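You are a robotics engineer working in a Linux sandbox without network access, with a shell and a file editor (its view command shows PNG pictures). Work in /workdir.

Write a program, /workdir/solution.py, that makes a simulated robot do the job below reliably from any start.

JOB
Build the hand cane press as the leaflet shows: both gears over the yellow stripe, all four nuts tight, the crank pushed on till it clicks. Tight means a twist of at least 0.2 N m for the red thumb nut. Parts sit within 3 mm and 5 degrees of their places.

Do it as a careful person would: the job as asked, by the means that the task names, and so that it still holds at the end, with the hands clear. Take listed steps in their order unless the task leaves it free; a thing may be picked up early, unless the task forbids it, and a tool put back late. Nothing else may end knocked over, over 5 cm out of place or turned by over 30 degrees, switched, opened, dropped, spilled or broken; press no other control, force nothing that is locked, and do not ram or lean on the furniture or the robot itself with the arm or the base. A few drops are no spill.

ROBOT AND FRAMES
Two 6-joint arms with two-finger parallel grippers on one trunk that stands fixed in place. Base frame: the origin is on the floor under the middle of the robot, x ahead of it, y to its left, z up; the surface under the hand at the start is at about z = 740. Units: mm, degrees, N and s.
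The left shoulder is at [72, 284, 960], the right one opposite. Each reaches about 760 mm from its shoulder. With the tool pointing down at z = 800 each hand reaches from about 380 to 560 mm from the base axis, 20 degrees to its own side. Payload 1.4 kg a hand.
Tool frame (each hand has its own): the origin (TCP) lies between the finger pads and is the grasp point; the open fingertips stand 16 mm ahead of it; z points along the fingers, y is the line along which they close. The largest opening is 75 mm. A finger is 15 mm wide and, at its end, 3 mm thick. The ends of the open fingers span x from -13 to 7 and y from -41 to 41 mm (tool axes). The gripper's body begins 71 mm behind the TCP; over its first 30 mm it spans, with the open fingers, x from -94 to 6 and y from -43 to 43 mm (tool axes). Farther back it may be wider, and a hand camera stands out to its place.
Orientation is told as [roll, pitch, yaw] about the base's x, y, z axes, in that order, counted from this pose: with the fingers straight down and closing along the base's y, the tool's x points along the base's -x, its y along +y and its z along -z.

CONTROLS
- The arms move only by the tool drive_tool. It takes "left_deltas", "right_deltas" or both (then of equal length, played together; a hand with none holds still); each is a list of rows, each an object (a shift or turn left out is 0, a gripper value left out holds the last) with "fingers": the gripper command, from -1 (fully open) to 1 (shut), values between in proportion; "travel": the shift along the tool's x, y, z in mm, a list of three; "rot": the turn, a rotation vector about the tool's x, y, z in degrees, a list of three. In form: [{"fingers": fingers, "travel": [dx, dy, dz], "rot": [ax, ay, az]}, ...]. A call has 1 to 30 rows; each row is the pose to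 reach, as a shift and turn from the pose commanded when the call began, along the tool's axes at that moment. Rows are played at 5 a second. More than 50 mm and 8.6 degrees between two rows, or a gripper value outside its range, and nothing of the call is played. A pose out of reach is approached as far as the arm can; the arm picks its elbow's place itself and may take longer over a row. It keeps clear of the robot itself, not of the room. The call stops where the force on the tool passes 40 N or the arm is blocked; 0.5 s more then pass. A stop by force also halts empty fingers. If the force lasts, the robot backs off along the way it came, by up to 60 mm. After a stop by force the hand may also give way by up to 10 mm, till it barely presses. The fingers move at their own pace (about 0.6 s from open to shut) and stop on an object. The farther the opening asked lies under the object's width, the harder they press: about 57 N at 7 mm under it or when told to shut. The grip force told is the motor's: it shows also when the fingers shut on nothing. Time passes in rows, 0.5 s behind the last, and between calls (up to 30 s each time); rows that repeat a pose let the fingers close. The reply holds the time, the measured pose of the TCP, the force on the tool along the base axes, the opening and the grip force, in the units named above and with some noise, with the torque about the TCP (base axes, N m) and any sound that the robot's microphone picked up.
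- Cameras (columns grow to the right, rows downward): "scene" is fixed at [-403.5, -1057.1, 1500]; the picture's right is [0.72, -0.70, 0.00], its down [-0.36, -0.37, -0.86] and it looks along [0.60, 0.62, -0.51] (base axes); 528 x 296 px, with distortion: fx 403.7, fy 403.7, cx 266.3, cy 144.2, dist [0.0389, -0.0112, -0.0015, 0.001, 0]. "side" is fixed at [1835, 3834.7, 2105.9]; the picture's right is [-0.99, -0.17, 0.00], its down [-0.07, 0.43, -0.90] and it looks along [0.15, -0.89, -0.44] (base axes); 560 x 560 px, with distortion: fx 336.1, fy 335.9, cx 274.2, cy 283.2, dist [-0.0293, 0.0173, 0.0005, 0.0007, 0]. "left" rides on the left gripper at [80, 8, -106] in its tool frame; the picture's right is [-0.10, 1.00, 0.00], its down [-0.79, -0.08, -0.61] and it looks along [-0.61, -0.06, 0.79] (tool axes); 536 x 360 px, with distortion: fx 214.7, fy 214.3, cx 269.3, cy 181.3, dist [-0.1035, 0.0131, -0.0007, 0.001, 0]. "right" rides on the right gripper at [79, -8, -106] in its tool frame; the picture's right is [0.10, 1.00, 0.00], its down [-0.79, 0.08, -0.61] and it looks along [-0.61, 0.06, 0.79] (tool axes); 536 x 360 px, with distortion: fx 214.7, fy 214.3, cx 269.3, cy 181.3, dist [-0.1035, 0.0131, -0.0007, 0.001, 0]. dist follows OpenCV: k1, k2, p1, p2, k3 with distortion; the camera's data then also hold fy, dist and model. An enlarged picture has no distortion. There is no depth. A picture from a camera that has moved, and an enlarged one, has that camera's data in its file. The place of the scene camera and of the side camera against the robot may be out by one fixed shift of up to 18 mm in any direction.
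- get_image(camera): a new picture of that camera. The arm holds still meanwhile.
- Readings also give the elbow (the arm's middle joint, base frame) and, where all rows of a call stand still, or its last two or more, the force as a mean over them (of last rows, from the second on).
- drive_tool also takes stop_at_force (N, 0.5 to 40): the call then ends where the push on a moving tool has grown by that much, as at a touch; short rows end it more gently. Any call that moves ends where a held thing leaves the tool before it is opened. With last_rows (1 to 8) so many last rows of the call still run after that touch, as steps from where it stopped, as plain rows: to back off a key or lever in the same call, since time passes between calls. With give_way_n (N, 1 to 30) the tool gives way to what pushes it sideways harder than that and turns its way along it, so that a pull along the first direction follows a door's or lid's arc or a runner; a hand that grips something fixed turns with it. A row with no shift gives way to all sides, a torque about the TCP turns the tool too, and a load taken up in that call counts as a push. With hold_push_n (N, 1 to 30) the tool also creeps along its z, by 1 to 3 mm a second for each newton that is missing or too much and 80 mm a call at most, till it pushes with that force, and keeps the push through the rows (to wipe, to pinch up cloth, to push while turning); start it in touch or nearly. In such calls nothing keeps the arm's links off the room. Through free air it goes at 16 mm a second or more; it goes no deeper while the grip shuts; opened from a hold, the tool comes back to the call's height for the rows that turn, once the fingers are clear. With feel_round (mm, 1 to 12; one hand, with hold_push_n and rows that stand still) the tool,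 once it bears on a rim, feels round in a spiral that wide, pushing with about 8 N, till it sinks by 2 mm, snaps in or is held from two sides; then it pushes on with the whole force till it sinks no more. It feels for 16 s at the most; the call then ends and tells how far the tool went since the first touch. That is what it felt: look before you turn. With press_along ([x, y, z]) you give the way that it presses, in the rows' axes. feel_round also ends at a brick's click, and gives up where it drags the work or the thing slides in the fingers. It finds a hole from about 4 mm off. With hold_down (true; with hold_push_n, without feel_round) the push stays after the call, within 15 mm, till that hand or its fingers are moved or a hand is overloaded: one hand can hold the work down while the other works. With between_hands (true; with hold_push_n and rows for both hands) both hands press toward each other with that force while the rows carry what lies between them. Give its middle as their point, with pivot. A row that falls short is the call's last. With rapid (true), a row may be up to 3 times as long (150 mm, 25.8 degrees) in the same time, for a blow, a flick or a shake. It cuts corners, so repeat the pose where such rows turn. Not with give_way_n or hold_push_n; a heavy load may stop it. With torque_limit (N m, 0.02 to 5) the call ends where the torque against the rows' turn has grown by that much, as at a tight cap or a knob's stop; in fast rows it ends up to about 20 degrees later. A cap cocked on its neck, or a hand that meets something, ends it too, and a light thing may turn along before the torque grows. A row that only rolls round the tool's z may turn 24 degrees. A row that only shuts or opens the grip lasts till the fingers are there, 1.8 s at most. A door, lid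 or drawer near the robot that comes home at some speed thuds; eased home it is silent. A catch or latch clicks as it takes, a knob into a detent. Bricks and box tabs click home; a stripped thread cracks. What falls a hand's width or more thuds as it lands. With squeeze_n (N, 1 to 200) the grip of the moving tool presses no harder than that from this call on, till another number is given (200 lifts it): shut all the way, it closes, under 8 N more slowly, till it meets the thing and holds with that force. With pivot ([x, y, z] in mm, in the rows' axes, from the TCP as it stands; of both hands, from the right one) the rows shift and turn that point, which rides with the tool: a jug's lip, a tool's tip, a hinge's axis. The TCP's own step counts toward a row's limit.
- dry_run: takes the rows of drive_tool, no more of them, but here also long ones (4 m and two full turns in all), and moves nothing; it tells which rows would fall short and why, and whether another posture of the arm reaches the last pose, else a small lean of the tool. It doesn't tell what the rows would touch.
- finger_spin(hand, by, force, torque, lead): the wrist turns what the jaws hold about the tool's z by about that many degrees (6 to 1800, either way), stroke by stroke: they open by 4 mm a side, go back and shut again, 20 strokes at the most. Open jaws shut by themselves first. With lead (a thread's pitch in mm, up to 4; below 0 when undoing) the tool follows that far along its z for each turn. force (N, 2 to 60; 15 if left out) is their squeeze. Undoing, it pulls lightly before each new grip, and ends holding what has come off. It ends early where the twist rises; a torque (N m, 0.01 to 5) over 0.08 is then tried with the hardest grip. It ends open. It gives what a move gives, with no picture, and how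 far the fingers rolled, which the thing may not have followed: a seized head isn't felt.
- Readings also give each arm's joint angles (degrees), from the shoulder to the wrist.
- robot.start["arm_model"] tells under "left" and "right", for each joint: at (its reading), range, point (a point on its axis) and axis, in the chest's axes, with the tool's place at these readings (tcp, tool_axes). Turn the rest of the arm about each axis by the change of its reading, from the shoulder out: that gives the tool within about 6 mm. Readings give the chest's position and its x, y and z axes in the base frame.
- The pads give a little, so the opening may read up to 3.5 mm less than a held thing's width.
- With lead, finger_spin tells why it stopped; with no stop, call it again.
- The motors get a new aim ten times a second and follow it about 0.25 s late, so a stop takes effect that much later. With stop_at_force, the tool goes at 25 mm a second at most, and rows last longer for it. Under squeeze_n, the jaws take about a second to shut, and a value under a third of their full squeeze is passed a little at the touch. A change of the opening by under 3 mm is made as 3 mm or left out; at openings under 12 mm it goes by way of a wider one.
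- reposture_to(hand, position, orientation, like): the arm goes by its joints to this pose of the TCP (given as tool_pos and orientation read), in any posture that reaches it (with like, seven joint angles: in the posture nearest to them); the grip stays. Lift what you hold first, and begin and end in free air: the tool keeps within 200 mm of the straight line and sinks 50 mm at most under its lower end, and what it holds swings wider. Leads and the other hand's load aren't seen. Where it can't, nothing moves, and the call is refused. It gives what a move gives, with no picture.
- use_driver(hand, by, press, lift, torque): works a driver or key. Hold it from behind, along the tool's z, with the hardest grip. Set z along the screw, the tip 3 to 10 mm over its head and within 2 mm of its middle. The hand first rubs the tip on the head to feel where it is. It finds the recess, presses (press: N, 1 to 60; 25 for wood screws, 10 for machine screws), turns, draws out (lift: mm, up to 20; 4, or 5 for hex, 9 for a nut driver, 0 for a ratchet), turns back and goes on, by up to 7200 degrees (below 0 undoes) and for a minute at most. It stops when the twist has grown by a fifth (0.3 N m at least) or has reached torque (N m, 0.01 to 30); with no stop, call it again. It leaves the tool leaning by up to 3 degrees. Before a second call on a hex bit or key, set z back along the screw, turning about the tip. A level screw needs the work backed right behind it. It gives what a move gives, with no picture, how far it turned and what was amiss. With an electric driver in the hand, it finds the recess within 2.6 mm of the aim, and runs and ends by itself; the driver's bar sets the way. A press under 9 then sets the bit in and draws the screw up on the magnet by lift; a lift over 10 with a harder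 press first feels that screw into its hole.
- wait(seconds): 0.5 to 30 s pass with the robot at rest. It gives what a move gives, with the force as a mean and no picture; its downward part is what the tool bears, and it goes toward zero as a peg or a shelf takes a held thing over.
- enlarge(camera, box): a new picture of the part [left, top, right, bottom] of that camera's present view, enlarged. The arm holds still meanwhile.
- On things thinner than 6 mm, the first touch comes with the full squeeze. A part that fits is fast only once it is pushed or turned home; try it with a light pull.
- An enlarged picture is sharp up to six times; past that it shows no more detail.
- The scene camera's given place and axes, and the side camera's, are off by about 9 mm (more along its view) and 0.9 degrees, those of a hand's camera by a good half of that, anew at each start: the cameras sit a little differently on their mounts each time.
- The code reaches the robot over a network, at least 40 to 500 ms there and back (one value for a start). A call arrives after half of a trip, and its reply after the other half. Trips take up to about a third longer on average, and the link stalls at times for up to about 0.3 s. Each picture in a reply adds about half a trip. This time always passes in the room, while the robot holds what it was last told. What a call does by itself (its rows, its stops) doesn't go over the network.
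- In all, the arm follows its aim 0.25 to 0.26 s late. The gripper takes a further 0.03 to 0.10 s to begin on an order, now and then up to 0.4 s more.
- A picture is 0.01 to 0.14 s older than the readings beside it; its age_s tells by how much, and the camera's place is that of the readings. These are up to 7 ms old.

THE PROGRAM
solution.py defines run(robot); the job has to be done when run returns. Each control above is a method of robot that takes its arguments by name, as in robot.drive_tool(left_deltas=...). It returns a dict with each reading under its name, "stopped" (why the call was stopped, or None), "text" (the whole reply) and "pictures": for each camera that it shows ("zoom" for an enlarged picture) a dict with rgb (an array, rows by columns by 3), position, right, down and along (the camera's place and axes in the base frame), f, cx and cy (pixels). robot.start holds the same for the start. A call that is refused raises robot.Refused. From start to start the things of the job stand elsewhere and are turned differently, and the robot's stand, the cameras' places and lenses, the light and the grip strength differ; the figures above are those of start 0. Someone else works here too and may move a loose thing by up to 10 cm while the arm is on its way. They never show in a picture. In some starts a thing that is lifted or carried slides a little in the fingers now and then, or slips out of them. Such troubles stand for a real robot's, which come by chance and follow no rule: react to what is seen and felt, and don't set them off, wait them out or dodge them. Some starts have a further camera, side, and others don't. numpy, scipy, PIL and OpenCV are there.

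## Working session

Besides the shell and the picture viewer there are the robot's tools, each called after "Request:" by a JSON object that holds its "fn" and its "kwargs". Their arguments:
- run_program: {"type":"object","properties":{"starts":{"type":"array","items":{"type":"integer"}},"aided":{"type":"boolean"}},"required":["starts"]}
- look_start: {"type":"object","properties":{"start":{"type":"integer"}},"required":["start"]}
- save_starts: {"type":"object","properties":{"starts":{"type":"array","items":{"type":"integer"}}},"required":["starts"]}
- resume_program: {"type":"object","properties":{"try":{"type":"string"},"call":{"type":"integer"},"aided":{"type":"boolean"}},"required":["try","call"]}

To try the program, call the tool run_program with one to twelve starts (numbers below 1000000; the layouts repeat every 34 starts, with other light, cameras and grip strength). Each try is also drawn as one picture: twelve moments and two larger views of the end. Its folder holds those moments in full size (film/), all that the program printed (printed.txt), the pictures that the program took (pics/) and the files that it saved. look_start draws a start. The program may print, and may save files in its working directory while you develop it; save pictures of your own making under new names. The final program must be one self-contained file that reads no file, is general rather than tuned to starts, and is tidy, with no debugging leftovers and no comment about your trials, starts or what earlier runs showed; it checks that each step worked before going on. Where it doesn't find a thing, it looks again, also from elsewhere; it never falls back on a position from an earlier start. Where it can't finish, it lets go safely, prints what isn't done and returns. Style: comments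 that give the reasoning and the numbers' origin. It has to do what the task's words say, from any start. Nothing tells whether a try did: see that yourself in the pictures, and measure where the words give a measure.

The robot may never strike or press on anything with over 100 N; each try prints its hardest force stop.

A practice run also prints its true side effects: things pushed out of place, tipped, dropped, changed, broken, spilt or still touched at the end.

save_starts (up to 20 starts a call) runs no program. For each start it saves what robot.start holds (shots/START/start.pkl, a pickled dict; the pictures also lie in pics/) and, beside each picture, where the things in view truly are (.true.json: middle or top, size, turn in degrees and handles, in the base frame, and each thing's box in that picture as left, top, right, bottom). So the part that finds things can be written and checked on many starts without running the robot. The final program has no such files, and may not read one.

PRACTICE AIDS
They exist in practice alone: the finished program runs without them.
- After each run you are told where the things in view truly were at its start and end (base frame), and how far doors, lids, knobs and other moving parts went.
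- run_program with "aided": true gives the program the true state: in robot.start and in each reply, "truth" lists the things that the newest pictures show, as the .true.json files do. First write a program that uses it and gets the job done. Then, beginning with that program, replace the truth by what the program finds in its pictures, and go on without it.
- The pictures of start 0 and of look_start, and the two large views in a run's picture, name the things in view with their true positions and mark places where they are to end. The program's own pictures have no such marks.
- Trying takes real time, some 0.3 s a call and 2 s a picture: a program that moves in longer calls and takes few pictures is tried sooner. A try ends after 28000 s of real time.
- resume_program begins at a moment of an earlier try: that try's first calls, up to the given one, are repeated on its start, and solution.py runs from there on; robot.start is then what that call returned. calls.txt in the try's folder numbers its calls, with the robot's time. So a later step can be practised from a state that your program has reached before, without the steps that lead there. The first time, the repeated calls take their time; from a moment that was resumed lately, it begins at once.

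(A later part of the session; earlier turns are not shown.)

```bash
cd /workdir && cat src/85_plan.py src/95_job.py
```

```text
# ----------------------------------------------------------------------------
# Planning: which hand takes a part how, and where it is put down on the way
# ----------------------------------------------------------------------------
HOVER = 60.0      # above a grip, the fingertips then clear the tallest loose part
CRADLES = Shape(mirrored([box((56, 68), (-18, 18), (-32, 0))], 'x'), pitch=10)
# Turns of the tool about the middle of the pads that lower one finger, with or without drawing back by 3 mm.
SKEWS = [shift(z=7 - back) @ turn('x', a) @ shift(z=-7) for a in (12, -12, 24, -24) for back in (0, 3)]


def strain(room):
    """The cost of a posture with so many degrees left to the joints' limits."""
    return np.where(room > 4, (np.maximum(14 - room, 0) / 5) ** 2, np.inf)


def tightness(clearance):
    return np.where(clearance > 0, 4 * (1 - clearance / AMPLE) ** 2, np.inf)


def lifted(tools, mm):
    """Tool poses raised by so many mm, in the plane of the pads so that they slide off what they held."""
    out = np.array(tools)
    y = out[..., :3, 1]
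    out[..., :3, 3] += mm * unit(UP - y[..., 2:] * y)
    return out


class World:
    """What is known to lie where."""

    def __init__(self, hands):
        self.hands, self.press, self.ground, self.parts, self.fixtures = hands, None, None, [], []
        self.missed = []      # (side, tool pose) of the grips that came to nothing

    def solids(self, *without, press=None):
        press = self.press if press is None else press
        return ([(FRAME, press)] + self.fixtures +
                [(p.kind.shape, press @ p.pose if p.fitted else p.pose) for p in self.parts if p not in without])

    def screens(self, part, press=None):
        """What may hide a part from a camera."""
        return [(shape, T, 1.0) for shape, T in self.solids(part, press=press) if shape is not CRADLES]

    def hovering(self, kind, T):
        """How far a part at pose T would be above its rest on the table, a board or cradles."""
        if np.all(np.abs(apply(inv(self.press) @ T, kind.shape.middle)[:2]) < FRAME.probes[-1, :2]):
            return 0.0      # it lies in the press, at whatever height it shows
        corners = apply(T, kind.shape.corners)
        return (corners[:, 2] - self.ground.height(corners)).min() - CRADLE * (kind in ROLLERS)

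    def clearance(self, side, tools, openings, solids, load=None, spare=0.0):
        """Of the hand and forearm at each tool pose, and of the points (tool axes) of what it holds.

        It is reckoned up to AMPLE + spare.
        """
        q = joints(side, tools)
        reach, height = wrist_point(q)
        wrist = shoulder(side) + rot('z', q[:, 0])[..., 0] * (reach[:, None] + 20) + UP * height[:, None]
        knuckle = tools[:, :3, 3] - HAND * tools[:, :3, 2] - TCP_OFF_AXIS * tools[:, :3, 0]
        points, margins = [hand_points(tools, openings), np.stack([wrist, knuckle], 1)], [HAND_SAMPLES[:, 3], [48, 48]]
        if load is not None:
            points.append(load @ tools[:, :3, :3].transpose(0, 2, 1) + tools[:, None, :3, 3])
            margins.append(np.full(len(load), 3))
        points, margins = np.concatenate(points, 1).astype(np.float32), np.concatenate(margins)
        out = room(points, margins + spare, solids) + spare
        rows, columns = np.nonzero(points[..., 2] - margins < TABLE_Z + BOARD + AMPLE + spare)
        low = points[rows, columns]
        # A fingertip that brushes the table does no harm, so less room is wanted there.
        np.minimum.at(out, rows, 3 * (low[:, 2] - margins[columns] - self.ground.height(low)))
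        # The robot's trunk ends about 175 mm ahead of its axis and 925 mm up.
        out = np.minimum(out, (np.maximum(points[..., 0] - 175, points[..., 2] - 925) - margins).min(1))
        # The leaflet leans back by about a third of its height.
        some = points[:, ::7]
        return np.minimum(out, (25 + 0.35 * (some[..., 2] - TABLE_Z) - self.ground.beyond(some)).min(1))

    def reach_costs(self, side, tools, level=TABLE_Z):
        """The cost of each of these tool poses above a bare top at that level."""
        cost = np.full(tools.shape[:-2], np.inf)
        down = (tools[..., 2, 2] < -0.15) & (np.abs(tools[..., 2, 1]) < 0.9) & ((tools[..., 2, :] @ HAND_CORNERS.T).min(-1) > level)
        tools, slack = tools[down], self.hands[side].slack
        cost[down] = strain(np.minimum(slack(tools), slack(lifted(tools, HOVER)))) + (1 + tools[:, 2, 2]) ** 2 * 4
        return cost

    def table_costs(self, side, widths, tools, solids, wanted=True):
        """As reach_costs for the wanted ones of some grips, with the solids and the table in the way."""
        cost = np.where(np.reshape(wanted, (-1, 1)), self.reach_costs(side, tools), np.inf)
        for mm in (0, 25, HOVER):
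            i, j = np.nonzero(cost < np.inf)
            if len(i):
                tight = tightness(self.clearance(side, lifted(tools[i, j], mm), np.minimum(widths[i] + 2 * PLAY, WIDEST), solids))
                cost[i, j] += tight if mm == 0 else 0.2 * tight
        for tool in [T for other, T in self.missed if other == side]:
            cost += 8 * ((norm(tools[..., :3, 3] - tool[:3, 3]) < 30) & ((tools[..., :3, :3] * tool[:3, :3]).sum((-1, -2)) > 2.7))
        return cost

    def pick_costs(self, side, part, later=None, without=None):
        """The cost of each grip on a part where it lies, the tool's poses for them, and the part's span between the fingers.

        later: what each grip will cost afterward. Unless a good one fits square, the fingers may
        also close askew; the part then rights itself between the pads.
        """
        kind, wanted = part.kind, True if later is None else later < np.inf
        tools = part.pose @ kind.grips
        options = [(self.table_costs(side, kind.widths, tools, self.solids(part, without), wanted), tools, kind.widths)]
        if later is None or (options[0][0].min(1) + later).min() > later.min() + 12:
            skewed = [(tools @ skew, kind.widths, norm(gap(np.eye(4), skew))) for skew in SKEWS]
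            for a in (15, -15, 30, -30, 45, -45)[:6 if kind in PLATES else 0 if kind in ROLLERS else 2]:
                swung = turn('z', a) @ tools
                swung[..., :3, 3] += (tools - swung)[..., :3, :] @ (0, 0, 7, 1)
                skewed.append((swung, (kind.widths + 15 * np.sin(np.radians(abs(a)))) / np.cos(np.radians(a)), abs(a)))
            wanted = wanted & (options[0][0].min(1) == np.inf)
            options += [(self.table_costs(side, spans, other, self.solids(without), wanted) + 6 + degrees / 3, other, spans)
                        for other, spans, degrees in skewed]
        costs, tools, spans = [np.array(column) for column in zip(*options)]
        k, (i, j) = costs.argmin(0), np.indices(costs.shape[1:])
        return costs[k, i, j], tools[k, i, j], spans[k, i]

    def place_costs(self, side, place, press, hand=None):
        """The cost of each grip for fitting a part, and how far above its place the hand has to let go.

        Given a hand that holds it already, only that grip is judged, and by 3 mm and degrees more kindly.
        """
        kind, solids = place.kind, [(FRAME, press)] + [(p.kind.shape, press @ p.pose) for p in self.parts if p.fitted]
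        grips, widths, grace = (kind.grips, kind.widths, 0) if hand is None else (inv(hand.held)[None, None], np.array([hand.width]), 3)
        corners = [*place.way, place.pose]
        poses = corners[:1] + [T for a, b in zip(corners, corners[1:]) for T in line(a, b, 5 if place.drop > 10 else 15, 5)]
        cost = np.zeros(grips.shape[:2])
        drop, going = np.full(cost.shape, np.inf), np.ones(cost.shape, bool)
        if kind is CRANK:    # it is pushed on by its hub; the farther the wrist is off the shaft's line, the more it bends
            going = (norm(grips[..., 1:3, 3]) < 10 + 2 * grace) & (np.abs(grips[..., 0, 1]) < 0.5)
            cost = (norm((grips @ (-TCP_OFF_AXIS, 0, -HAND, 1))[..., 1:3]) / 60) ** 2 + angle(place.pose[:3, 2], UP) / 15
        for T in poses:
            i, j = np.nonzero(going)
            tools, offset = press @ T @ grips[i, j], T[:3, 3] - place.pose[:3, 3]
            here = strain(self.hands[side].slack(tools) + grace) + np.where(tools[:, 2, 2] < 0.1 + 0.05 * grace, 0, np.inf)
            ok = here < np.inf
            if ok.any():
                here[ok] += tightness(self.clearance(side, tools[ok], widths[i[ok]] + 7, solids) + 0.5 + grace)
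            ok = here < (np.where(norm(offset) < place.drop, 2 + cost[i, j], np.inf) if place.drop > 10 else np.inf)
            going[i, j] = ok
            cost[i[ok], j[ok]], drop[i[ok], j[ok]] = np.maximum(cost[i, j], here)[ok], norm(offset)
        if kind is NUT:      # the camera has to see its top from well above, and held upright it doesn't swivel
            sight_line = unit((grips @ self.hands[side].mount[:, 3])[..., :3])
            cost = cost + 8 * (1 + grips[..., 2, 2]) + (np.maximum(angle(sight_line, UP) - 45, 0) / 12) ** 2
        return np.where(drop <= place.drop + 0.1 + grace, cost + drop / 15, np.inf), drop

    def strokes(self, side, place, grip):
        """For every 5 degrees that a grip on a nut is turned clockwise, how much farther the hand can turn from there."""
        tools = self.press @ place.pose @ turn('z', -np.arange(0, 360, 5)) @ grip
        free = (self.hands[side].slack(tools) > 5) & (self.hands[side].slack(shift(z=35) @ tools) > 1)
        if free.any():
            free[free] = self.clearance(side, shift(z=3) @ tools[free], 42, self.solids(place.part)) > 0
        # A step must also be a short one for the wrist, which can't pass from one end of its roll to the other.
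        q = joints(side, tools)
        free &= np.roll(free, -1) & (np.abs(np.roll(q, -1, axis=0) - q).max(1) < 20)
        return 5 * np.cumprod([np.roll(free, -k) for k in range(46)], axis=0).sum(0)

    def resting_places(self, kind, solids):
        """Spots well inside the table's edge that are clear of the solids.

        Returns for each spot the poses in which a part could rest there, and their costs.
        """
        ground, radius = self.ground, kind.shape.radius
        spots = ground.cells[::5, ::5].reshape(-1, 3).copy()
        spots = spots[(ground.within(ground.table, spots) > min(radius, 45) + 15) & (ground.beyond(spots) < -radius)]
        spots[:, 2] = ground.height(spots)
        clear = np.min([shape.distance(apply(inv(T), spots + (0, 0, z))) for shape, T in solids for z in (5, 25)], axis=0) - radius
        cost = (np.maximum(55 - clear, 0) / 20) ** 2 + (norm(spots[:, :2] - (400, 0)) / 250) ** 2
        cost += 25 * (np.abs(ground.on_board(spots)) < min(radius, 55) + 3)      # on a board's edge it would lean
        best = []
        for k in np.argsort(cost):
            if (clear[k] > 6 or not best) and len(best) < 18 and all(norm(spots[k] - spots[best]) > 48):
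                best.append(k)
        rests = kind.flat[::1 if len(kind.twins) > 4 else 3]
        poses = np.array([[pose(spot - R @ kind.shape.middle * (1, 1, 0) - UP * kind.lowest(R), R) for R in rests] for spot in spots[best]])
        return poses, cost[best, None] + 3 * (1 - (poses[..., None, :, :] @ kind.twins)[..., 2, 2].max(-1))

    def stopover(self, part, starts, ends, keep_out=()):
        """Where to put a part down so that a hand can take it to its place from there.

        starts and ends: for each side, the costs of the grips for taking it now and for fitting it.
        Returns (cost, side, pose, that side's grip costs there), or None.
        """
        kind, solids = part.kind, self.solids(part) + list(keep_out)
        poses, extra = self.resting_places(kind, solids)
        reach = {side: np.vstack([self.reach_costs(side, some[:, None, None] @ kind.grips, some[0, 2, 3] + kind.lowest(some[0, :3, :3])).min(-1)
                                  for some in poses]) for side in starts}
        spots, poses, extra = np.indices(extra.shape)[0].ravel(), poses.reshape(-1, 4, 4), extra.ravel()
        first, last = [{side: cost.min(1) + kind.grip_costs for side, cost in costs.items()} for costs in (starts, ends)]

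        def cheapest(costs, there):
            return np.min([(costs[side] + there[side]).min(-1) for side in there], axis=0)

        def total(there):
            return cheapest(first, there) + np.minimum(cheapest(last, there), 80)

        # A grip that won't do for fitting it may still do for carrying it on to a second stop.
        onward = extra + cheapest(last, reach)
        last = {side: np.minimum(last[side], 25 + kind.grip_costs + (reach[side] + onward[:, None]).min(0)) for side in reach}
        bounds = extra + total(reach)
        best, tried = (np.inf,), np.zeros(spots[-1] + 1)
        for k in np.argsort(bounds):
            if bounds[k] > best[0] - 3 or tried.sum() >= 30 and best[0] < np.inf:
                break
            if tried[spots[k]] < (4 if best[0] < np.inf else 10):
                tried[spots[k]] += 1
                wanted = {side: (first[side] < np.inf) | (last[side] + reach[side][k] < bounds[k] + 8) for side in starts}
                there = {side: self.table_costs(side, kind.widths, poses[k] @ kind.grips, solids, wanted[side]) for side in starts}
                cost = extra[k] + total({side: there[side].min(1) for side in there})
                if cost < best[0]:
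                    side = min(there, key=lambda side: (first[side] + there[side].min(1)).min())
                    best = (cost, side, poses[k], there[side])
        return best if best[0] < np.inf else None


# ----------------------------------------------------------------------------
# Building the press
# ----------------------------------------------------------------------------
PITCH = 1.25         # of the studs' thread (M8)
LOOSE_NUT = 8.5      # a nut slips down to this height above its seat before the thread begins
TIGHT = 0.45         # N m: the 0.2 that is asked, up to 0.2 that the wrist's friction adds to the reading, and a margin
# Where to try again after a snag, in mm along the camera's line of sight, which it judges worst, and across it.
PECKS = ((0, 0), (2, 0), (-2, 0), (0, 1.5), (0, -1.5), (4, 0), (-4, 0), (0, 0), (2, 3), (-2, -3), (-2, 3), (2, -3), (6, 0), (-6, 0))


class Builder(Handler):
    def __init__(self, robot):
        super().__init__(robot)
        self.steps, self.frame_moved, self.doubts = leaflet(), False, []

    def end_costs(self, kind, press=None):
        """For each side, what each grip on a kind of part costs for fitting it in any of its open places."""
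        places = [place for step in self.steps for place in step if place.kind is kind and place.part is None]
        return {side: np.min([self.world.place_costs(side, place, self.world.press if press is None else press)[0]
                              for place in places], axis=0) for side in self.hands}

    def fetch(self, places):
        """Gets a part into a hand, in a grip that suits one of the places.
< truncated lines 238-281 >
...er, rival
        moved = gap(self.world.press, T)
        if score < 0.42 or norm(moved[:2]) > 25 or abs(moved[5]) > 6:
            self.frame_moved = True
            raise Mishap('the frame is not where it was')
        return T

    def line_up(self, hand, T, press):
        """Brings the held part to pose T (press axes) by sight. Returns the frame as seen."""
        for _ in range(4):
            press = self.sight(hand, press, 2.5)
            if not self.check_hold(hand, press) and hand.opening < 4:
                raise Mishap('the fingers are empty')
            tool = press @ T @ inv(hand.held)
            step = gap(hand.tool, tool)
            near = norm(step[:3]) < 5 and norm(step[3:]) < 2.5
            if not near:
                hand.glide(tool, 10)
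            hand.settle(tool, 1.2, 1 + 2 * near)
            if near:
                break
        return press

    def advance(self, hand, start, end):
        """Takes the held part from one pose to another, in stages so short that a snag does no harm."""
        way = unit(end[:3, 3] - start[:3, 3])
        for T in line(start, end, 11, 6):
            hand.glide(T @ inv(hand.held), 4)
            for force in (2, 4, None):
                if gap(hand.tool @ hand.held, T)[:3] @ way < 3.5:
                    break
                if force is None:
                    return False
                hand.rattle(T @ inv(hand.held), force * way)
        return True

    def check_way(self, hand, place):
        """How far above its place the part must be let go, as it lies in the fingers now."""
        cost, drop = self.world.place_costs(hand.side, place, self.world.press, hand)
        if cost == np.inf:
            raise Mishap(f'the {place.kind.name} has slid too far in the fingers')
        return drop.item()

    def insert(self, hand, place, drop):
        """Brings the held part along its way. Returns the frame as last seen."""
        world, kind = self.world, place.kind
        if not self.travel(hand, joints(hand.side, world.press @ place.way[0] @ inv(hand.held))):
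            raise Mishap('the arm was stopped on its way')
        press = self.sight(hand, world.press)
        self.check_hold(hand, press)
        drop = max(drop, self.check_way(hand, place))
        # A nut slips 6 mm on to its stud before the thread begins; the crank's catch is some way down its socket.
        corners = [*place.way, {NUT: shift(z=LOOSE_NUT - 1), CRANK: shift(x=9)}.get(kind, shift(z=drop)) @ place.pose]
        for k, (here, there) in enumerate(zip(corners, corners[1:])):
            hand.retreat.append(press @ here @ inv(hand.held))
            if k < min(place.stations):
                hand.glide(press @ there @ inv(hand.held), 8)
                continue
            way = unit(there[:3, 3] - here[:3, 3])
            across = unit(np.cross(way, (inv(press) @ hand.tool @ hand.mount)[:3, 3] - here[:3, 3]))
            for peck in PECKS:
                aside = pose(np.dot(peck, [np.cross(way, across), across]))
                press = self.line_up(hand, aside @ here, press)
                if self.advance(hand, press @ aside @ here, press @ aside @ there):
                    break
                if kind in BLOCKS and gap(press @ place.pose, hand.tool @ hand.held)[2] < place.drop + 3:
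                    break      # it is well between the posts; the hand has come down on them
                hand.glide(press @ here @ inv(hand.held), 8)
                self.check_way(hand, place)
            else:
                raise Mishap(f'the {kind.name} would not go in')
        return press

    def bed(self, hand, place, press):
        """Presses the held part down lightly and rocks it sideways, so that it finds the bottom of its seat."""
        tool, swing = press @ place.pose @ inv(hand.held), 0 if place.kind is STRAINER else 4      # no seat centres the strainer
        hand.weight, hand.push = 0.0, -3 * UP
        rocks = [nudge(tool, np.r_[swing * k * press[:3, 1], 0, 0, 0]) for k in (0, 1, 1, -1, -1, 0.5, -0.5, 0)]
        hand.play([q + k * swing / 4 * SHAKE for q, k in zip(joints(hand.side, np.array(rocks)), FADING)])

    def push_on(self, hand, place, press):
        """Pushes the crank along the shaft, harder each time, till it clicks."""
        tool = press @ shift(x=3) @ place.pose @ inv(hand.held)
        for force in range(6, 39, 4):
            hand.rattle(tool, -force * press[:3, 0], (0, 1.5, -1.5, 1.5, -1.5, 0))
            if hand.clicked:
                return hand.rattle(tool, -force * press[:3, 0], (0, 1, -1, 0))      # to be sure that it is quite home
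        raise Mishap('the crank did not click')

    def put_in(self, places):
        """Fetches a part, puts it in one of the places and leaves it there. Returns the hand and that place."""
        hand, place, drop = self.fetch(places)
        part, kind, hand.clicked = hand.part, place.kind, False
        press = self.insert(hand, place, drop)
        if kind is CRANK:
            self.push_on(hand, place, press)
        elif kind in BLOCKS:      # pushed outward, they leave the rollers 2 mm of room at each end instead of none
            hand.rattle(press @ shift(z=drop and gap(press @ place.pose, hand.tool @ hand.held)[2]) @ place.pose @ inv(hand.held),
                        1.5 * np.sign(place.pose[0, 3]) * press[:3, 0])
        elif kind is not NUT:
            self.bed(hand, place, press)
        self.let_go(hand, 3)
        part.fitted, part.pose, place.part = True, place.pose, part
        if kind is CRANK:
            hand.retreat = [hand.tool @ shift(z=-50)]
        else:
            hand.retreat = [T for T in hand.retreat if T[2, 3] > hand.tool[2, 3] + 20] + [lifted(hand.tool, 20)]
        hand.back_out()
        return hand, place

    def undo(self, place, T=None):
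        """Counts a place as empty again. Its part is loose at T (press axes), or lost."""
        part, place.part = place.part, None
        if T is None:
            self.world.parts.remove(part)
        else:
            part.fitted, part.pose = False, self.world.press @ T
        return part

    def check_place(self, hand, place):
        """Looks whether a part sits in its place, from other sides too if it is hidden or seems not to."""
        world, kind, astray = self.world, place.kind, []
        middle = apply(world.press @ place.pose, kind.shape.middle)
        front = np.degrees(np.arctan2(world.press[1, 1], world.press[0, 1]))
        for view in (None, (45, 45), (0, 35), (75, 50)):
            q = view and self.viewpoint(hand, middle, 230, front - view[0] * hand.side, view[1], 0, 22)
            if view and (q is None or not self.travel(hand, q, WIDEST)):
                continue
            press = self.sight(hand, world.press)
            picture, screens = hand.look(apply(press @ place.pose, kind.shape.probes), 15), world.screens(place.part, press)
            score, share, T = best_fit(picture, kind, [press @ place.pose], springs(2.5, 2.5), 4, screens)
            if score < FAIR_FIT:      # it may hang higher up
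                score, share, T = best_fit(picture, kind, [press @ shift(z=z) @ place.pose for z in (5, 10, 16)], springs(3, 5), 4, screens)
            if score > FAIR_FIT and share > 0.25:
                off = gap(place.pose, inv(press) @ T)
                if norm(off[:3]) < 2.8 and norm(off[3:]) < 4.5:
                    return
                astray.append(inv(press) @ T)
        if len(astray) > 1 and norm(astray[0][:3, 3] - astray[-1][:3, 3]) < 3:
            self.undo(place, astray[-1])
            raise Mishap(f'the {kind.name} sits askew')
        # If it doesn't lie beside the press either, it can only be in there.
        part = self.undo(place)
        if self.search(world.press[:3, 3]):
            raise Mishap(f'the {kind.name} has fallen out')
        world.parts.append(part)
        place.part = part
        self.doubts.append(kind.name)

    # -- nuts --------------------------------------------------------------------
    def nut_height(self, hand, place, press, heights):
        """How far a nut is seen above its seat, near one of these heights; None if it doesn't show on its stud."""
        starts = [press @ shift(z=z) @ place.pose for z in heights]
        picture = hand.look(np.vstack([apply(T, NUT.shape.probes) for T in starts]), 10)
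        score, _, T = best_fit(picture, NUT, starts, springs((0.8, 0.8, 4), 2), 4)
        return gap(place.pose, inv(press) @ T)[2] if score > FAIR_FIT else None

    def tighten(self, hand, path, stud):
        """Turns a seated nut slowly with a hard grip, then by small steps; False if it still turns on."""
        hand.grip(0, 45)
        if hand.play(path, torque_limit=0.3):
            return False
        # The wrist yields about 6 degrees for each N m. Only at rest is the reading sure.
        for lead in np.arange(3, 6, 0.25):
            hand.play([joints(hand.side, stud @ turn('z', -lead) @ inv(stud) @ hand.tool)] * 3)
            if hand.reading('ft_torque')[2] > TIGHT:
                return True
        return False

    def screw_down(self, place):
        """Runs a nut down stroke by stroke, with the hand and tilt that give the longest stroke, and tightens it."""
        world = self.world
        options = [(world.strokes(side, place, grip), side, grip, tilt) for side in self.hands for tilt in range(-40, 41, 5)
                   for grip, _, _ in [next(pinches((0, 0, 3), Y_AXIS, -UP, 26, [tilt], [9]))]]
        spans, side, grip, _ = max(options, key=lambda option: min(option[0].max(), 200) - abs(option[3]))
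        hand, span = self.hands[side], min(spans.max(), 200)
        if span < 30:
            raise Unfinished('neither hand can turn a nut')
        first = 5 * (spans.argmax() + (spans.max() - span) // 10)
        seen = [world.press] * 2      # the frame as it shows from the two ends of the stroke

        def aims(start, end, pace, z):
            """From one share of the stroke to another, at so many degrees a row and z above the seat."""
            shares = np.linspace(start, end, int(abs(end - start) * span / pace) + 2)
            return list(joints(side, np.array([nudge(seen[0], s * gap(*seen)) @ shift(z=max(z, 0)) @ place.pose
                                               @ turn('z', -first - s * span) for s in shares]) @ grip))

        if not self.travel(hand, aims(1, 1, 20, 35)[0], 42):
            raise Mishap('the arm was stopped on its way')
        seen[:] = [self.sight(hand, world.press)] * 2
        hand.play(hand.led(aims(1, 0, 8, 35)))
        seen[0] = self.sight(hand, seen[0])
        height, free = self.nut_height(hand, place, seen[0], (LOOSE_NUT, 4.5, 1)), True
        if height is None:
            height = LOOSE_NUT
        hand.glide(forward(side, aims(0, 0, 20, height)[0]), 8)
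        try:
            for n in range(int(14 * 360 / span)):      # it takes 7 turns
                if n % 4 == 0 or height < 2.5 or not free:
                    seen[0] = self.sight(hand, seen[0], 2.5)
                    height = self.nut_height(hand, place, seen[0], [height]) or height
                    hand.play(aims(0, 0, 20, height))
                seated, near = height < 3 and not free, height < 1.2 + PITCH * span / 360
                # A light grip would slip before it strained the thread.
                hand.grip(0, 18)
                if not 22.5 < hand.opening < 28:
                    hand.grip(42)
                    if self.nut_height(hand, place, seen[0], (LOOSE_NUT, 4.5, 1)) is None:
                        self.undo(place)
                    raise Mishap('the fingers missed the nut on its stud')
                hand.push = -2 * UP * (n < 2)      # till the thread has caught
                path = aims(0, 1, 5 if near else 14, height)
                if seated and self.tighten(hand, aims(0, min(0.5, 50 / span), 1.7, height), seen[0] @ place.pose):
                    return
                free = seated or hand.play(path, torque_limit=0.15 if near else 0.3, rapid=not near)
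                turned = np.argmin(norm(np.array(path) - hand.q)) / (len(path) - 1)
                height, hand.push = height - PITCH * turned * span / 360, np.zeros(3)
                if n < 2 or seated:
                    hand.relax()
                hand.grip(42)
                if n == 0 and free:
                    seen[1] = self.sight(hand, seen[1], 2.5)
                back = aims(turned, 0, 20, height)
                hand.play(back + back[-1:], rapid=True)
            raise Mishap('a nut does not get tight')
        finally:
            hand.relax()
            hand.grip(42)
            hand.glide(shift(z=30) @ hand.tool, 10)

    # -- the whole job -------------------------------------------------------------
    def fit_one(self, places):
        """Fits one more part of a step, or finishes the one that is in its place already."""
        begun = [(self.hands[-1], place) for place in places if place.part and not place.done]
        hand, place = begun[0] if begun else self.put_in([place for place in places if not place.part])
        if place.kind is NUT:
            self.screw_down(place)
        else:
            self.check_place(hand, place)
        place.done = True

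    def attempt(self, step, *arguments):
        """Does a step; after a mishap, gets the hands clear and empty and tries again."""
        for _ in range(7):
            try:
                self.empty_hands()
                if self.frame_moved:
                    self.review_frame()
                    self.frame_moved = False
                    self.draw_near(self.end_costs, 45)
                return step(*arguments)
            except (Mishap, self.robot.Refused) as mishap:
                trouble = str(mishap)
        raise Unfinished(trouble)

    def left_to_do(self):
        return [step[0].kind.name for step in self.steps for _ in range(step[0].kind.count - sum(place.done for place in step))]

    def build(self):
        self.get_bearings()
        self.survey()
        self.attempt(self.draw_near, self.end_costs)
        for step in self.steps:
            for _ in range(step[0].kind.count):
                self.attempt(self.fit_one, step)

    def stand_clear(self):
        """Leaves the hands empty and drawn in, high above the table."""
        for _ in range(2):
            with contextlib.suppress(Mishap, Unfinished, self.robot.Refused):
                self.empty_hands()
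        for hand in self.hands.values():
            with contextlib.suppress(Mishap, self.robot.Refused):
                self.arch(hand, folded(hand.side, 20))


def run(robot):
    builder = Builder(robot)
    try:
        builder.build()
    except (Unfinished, Mishap, robot.Refused) as trouble:
        print(f'Stopped, as {trouble}. Not done: {", ".join(builder.left_to_do())}.')
    builder.stand_clear()
    if builder.doubts:
        print(f'Put in, but not clearly seen in place: {", ".join(builder.doubts)}.')
```

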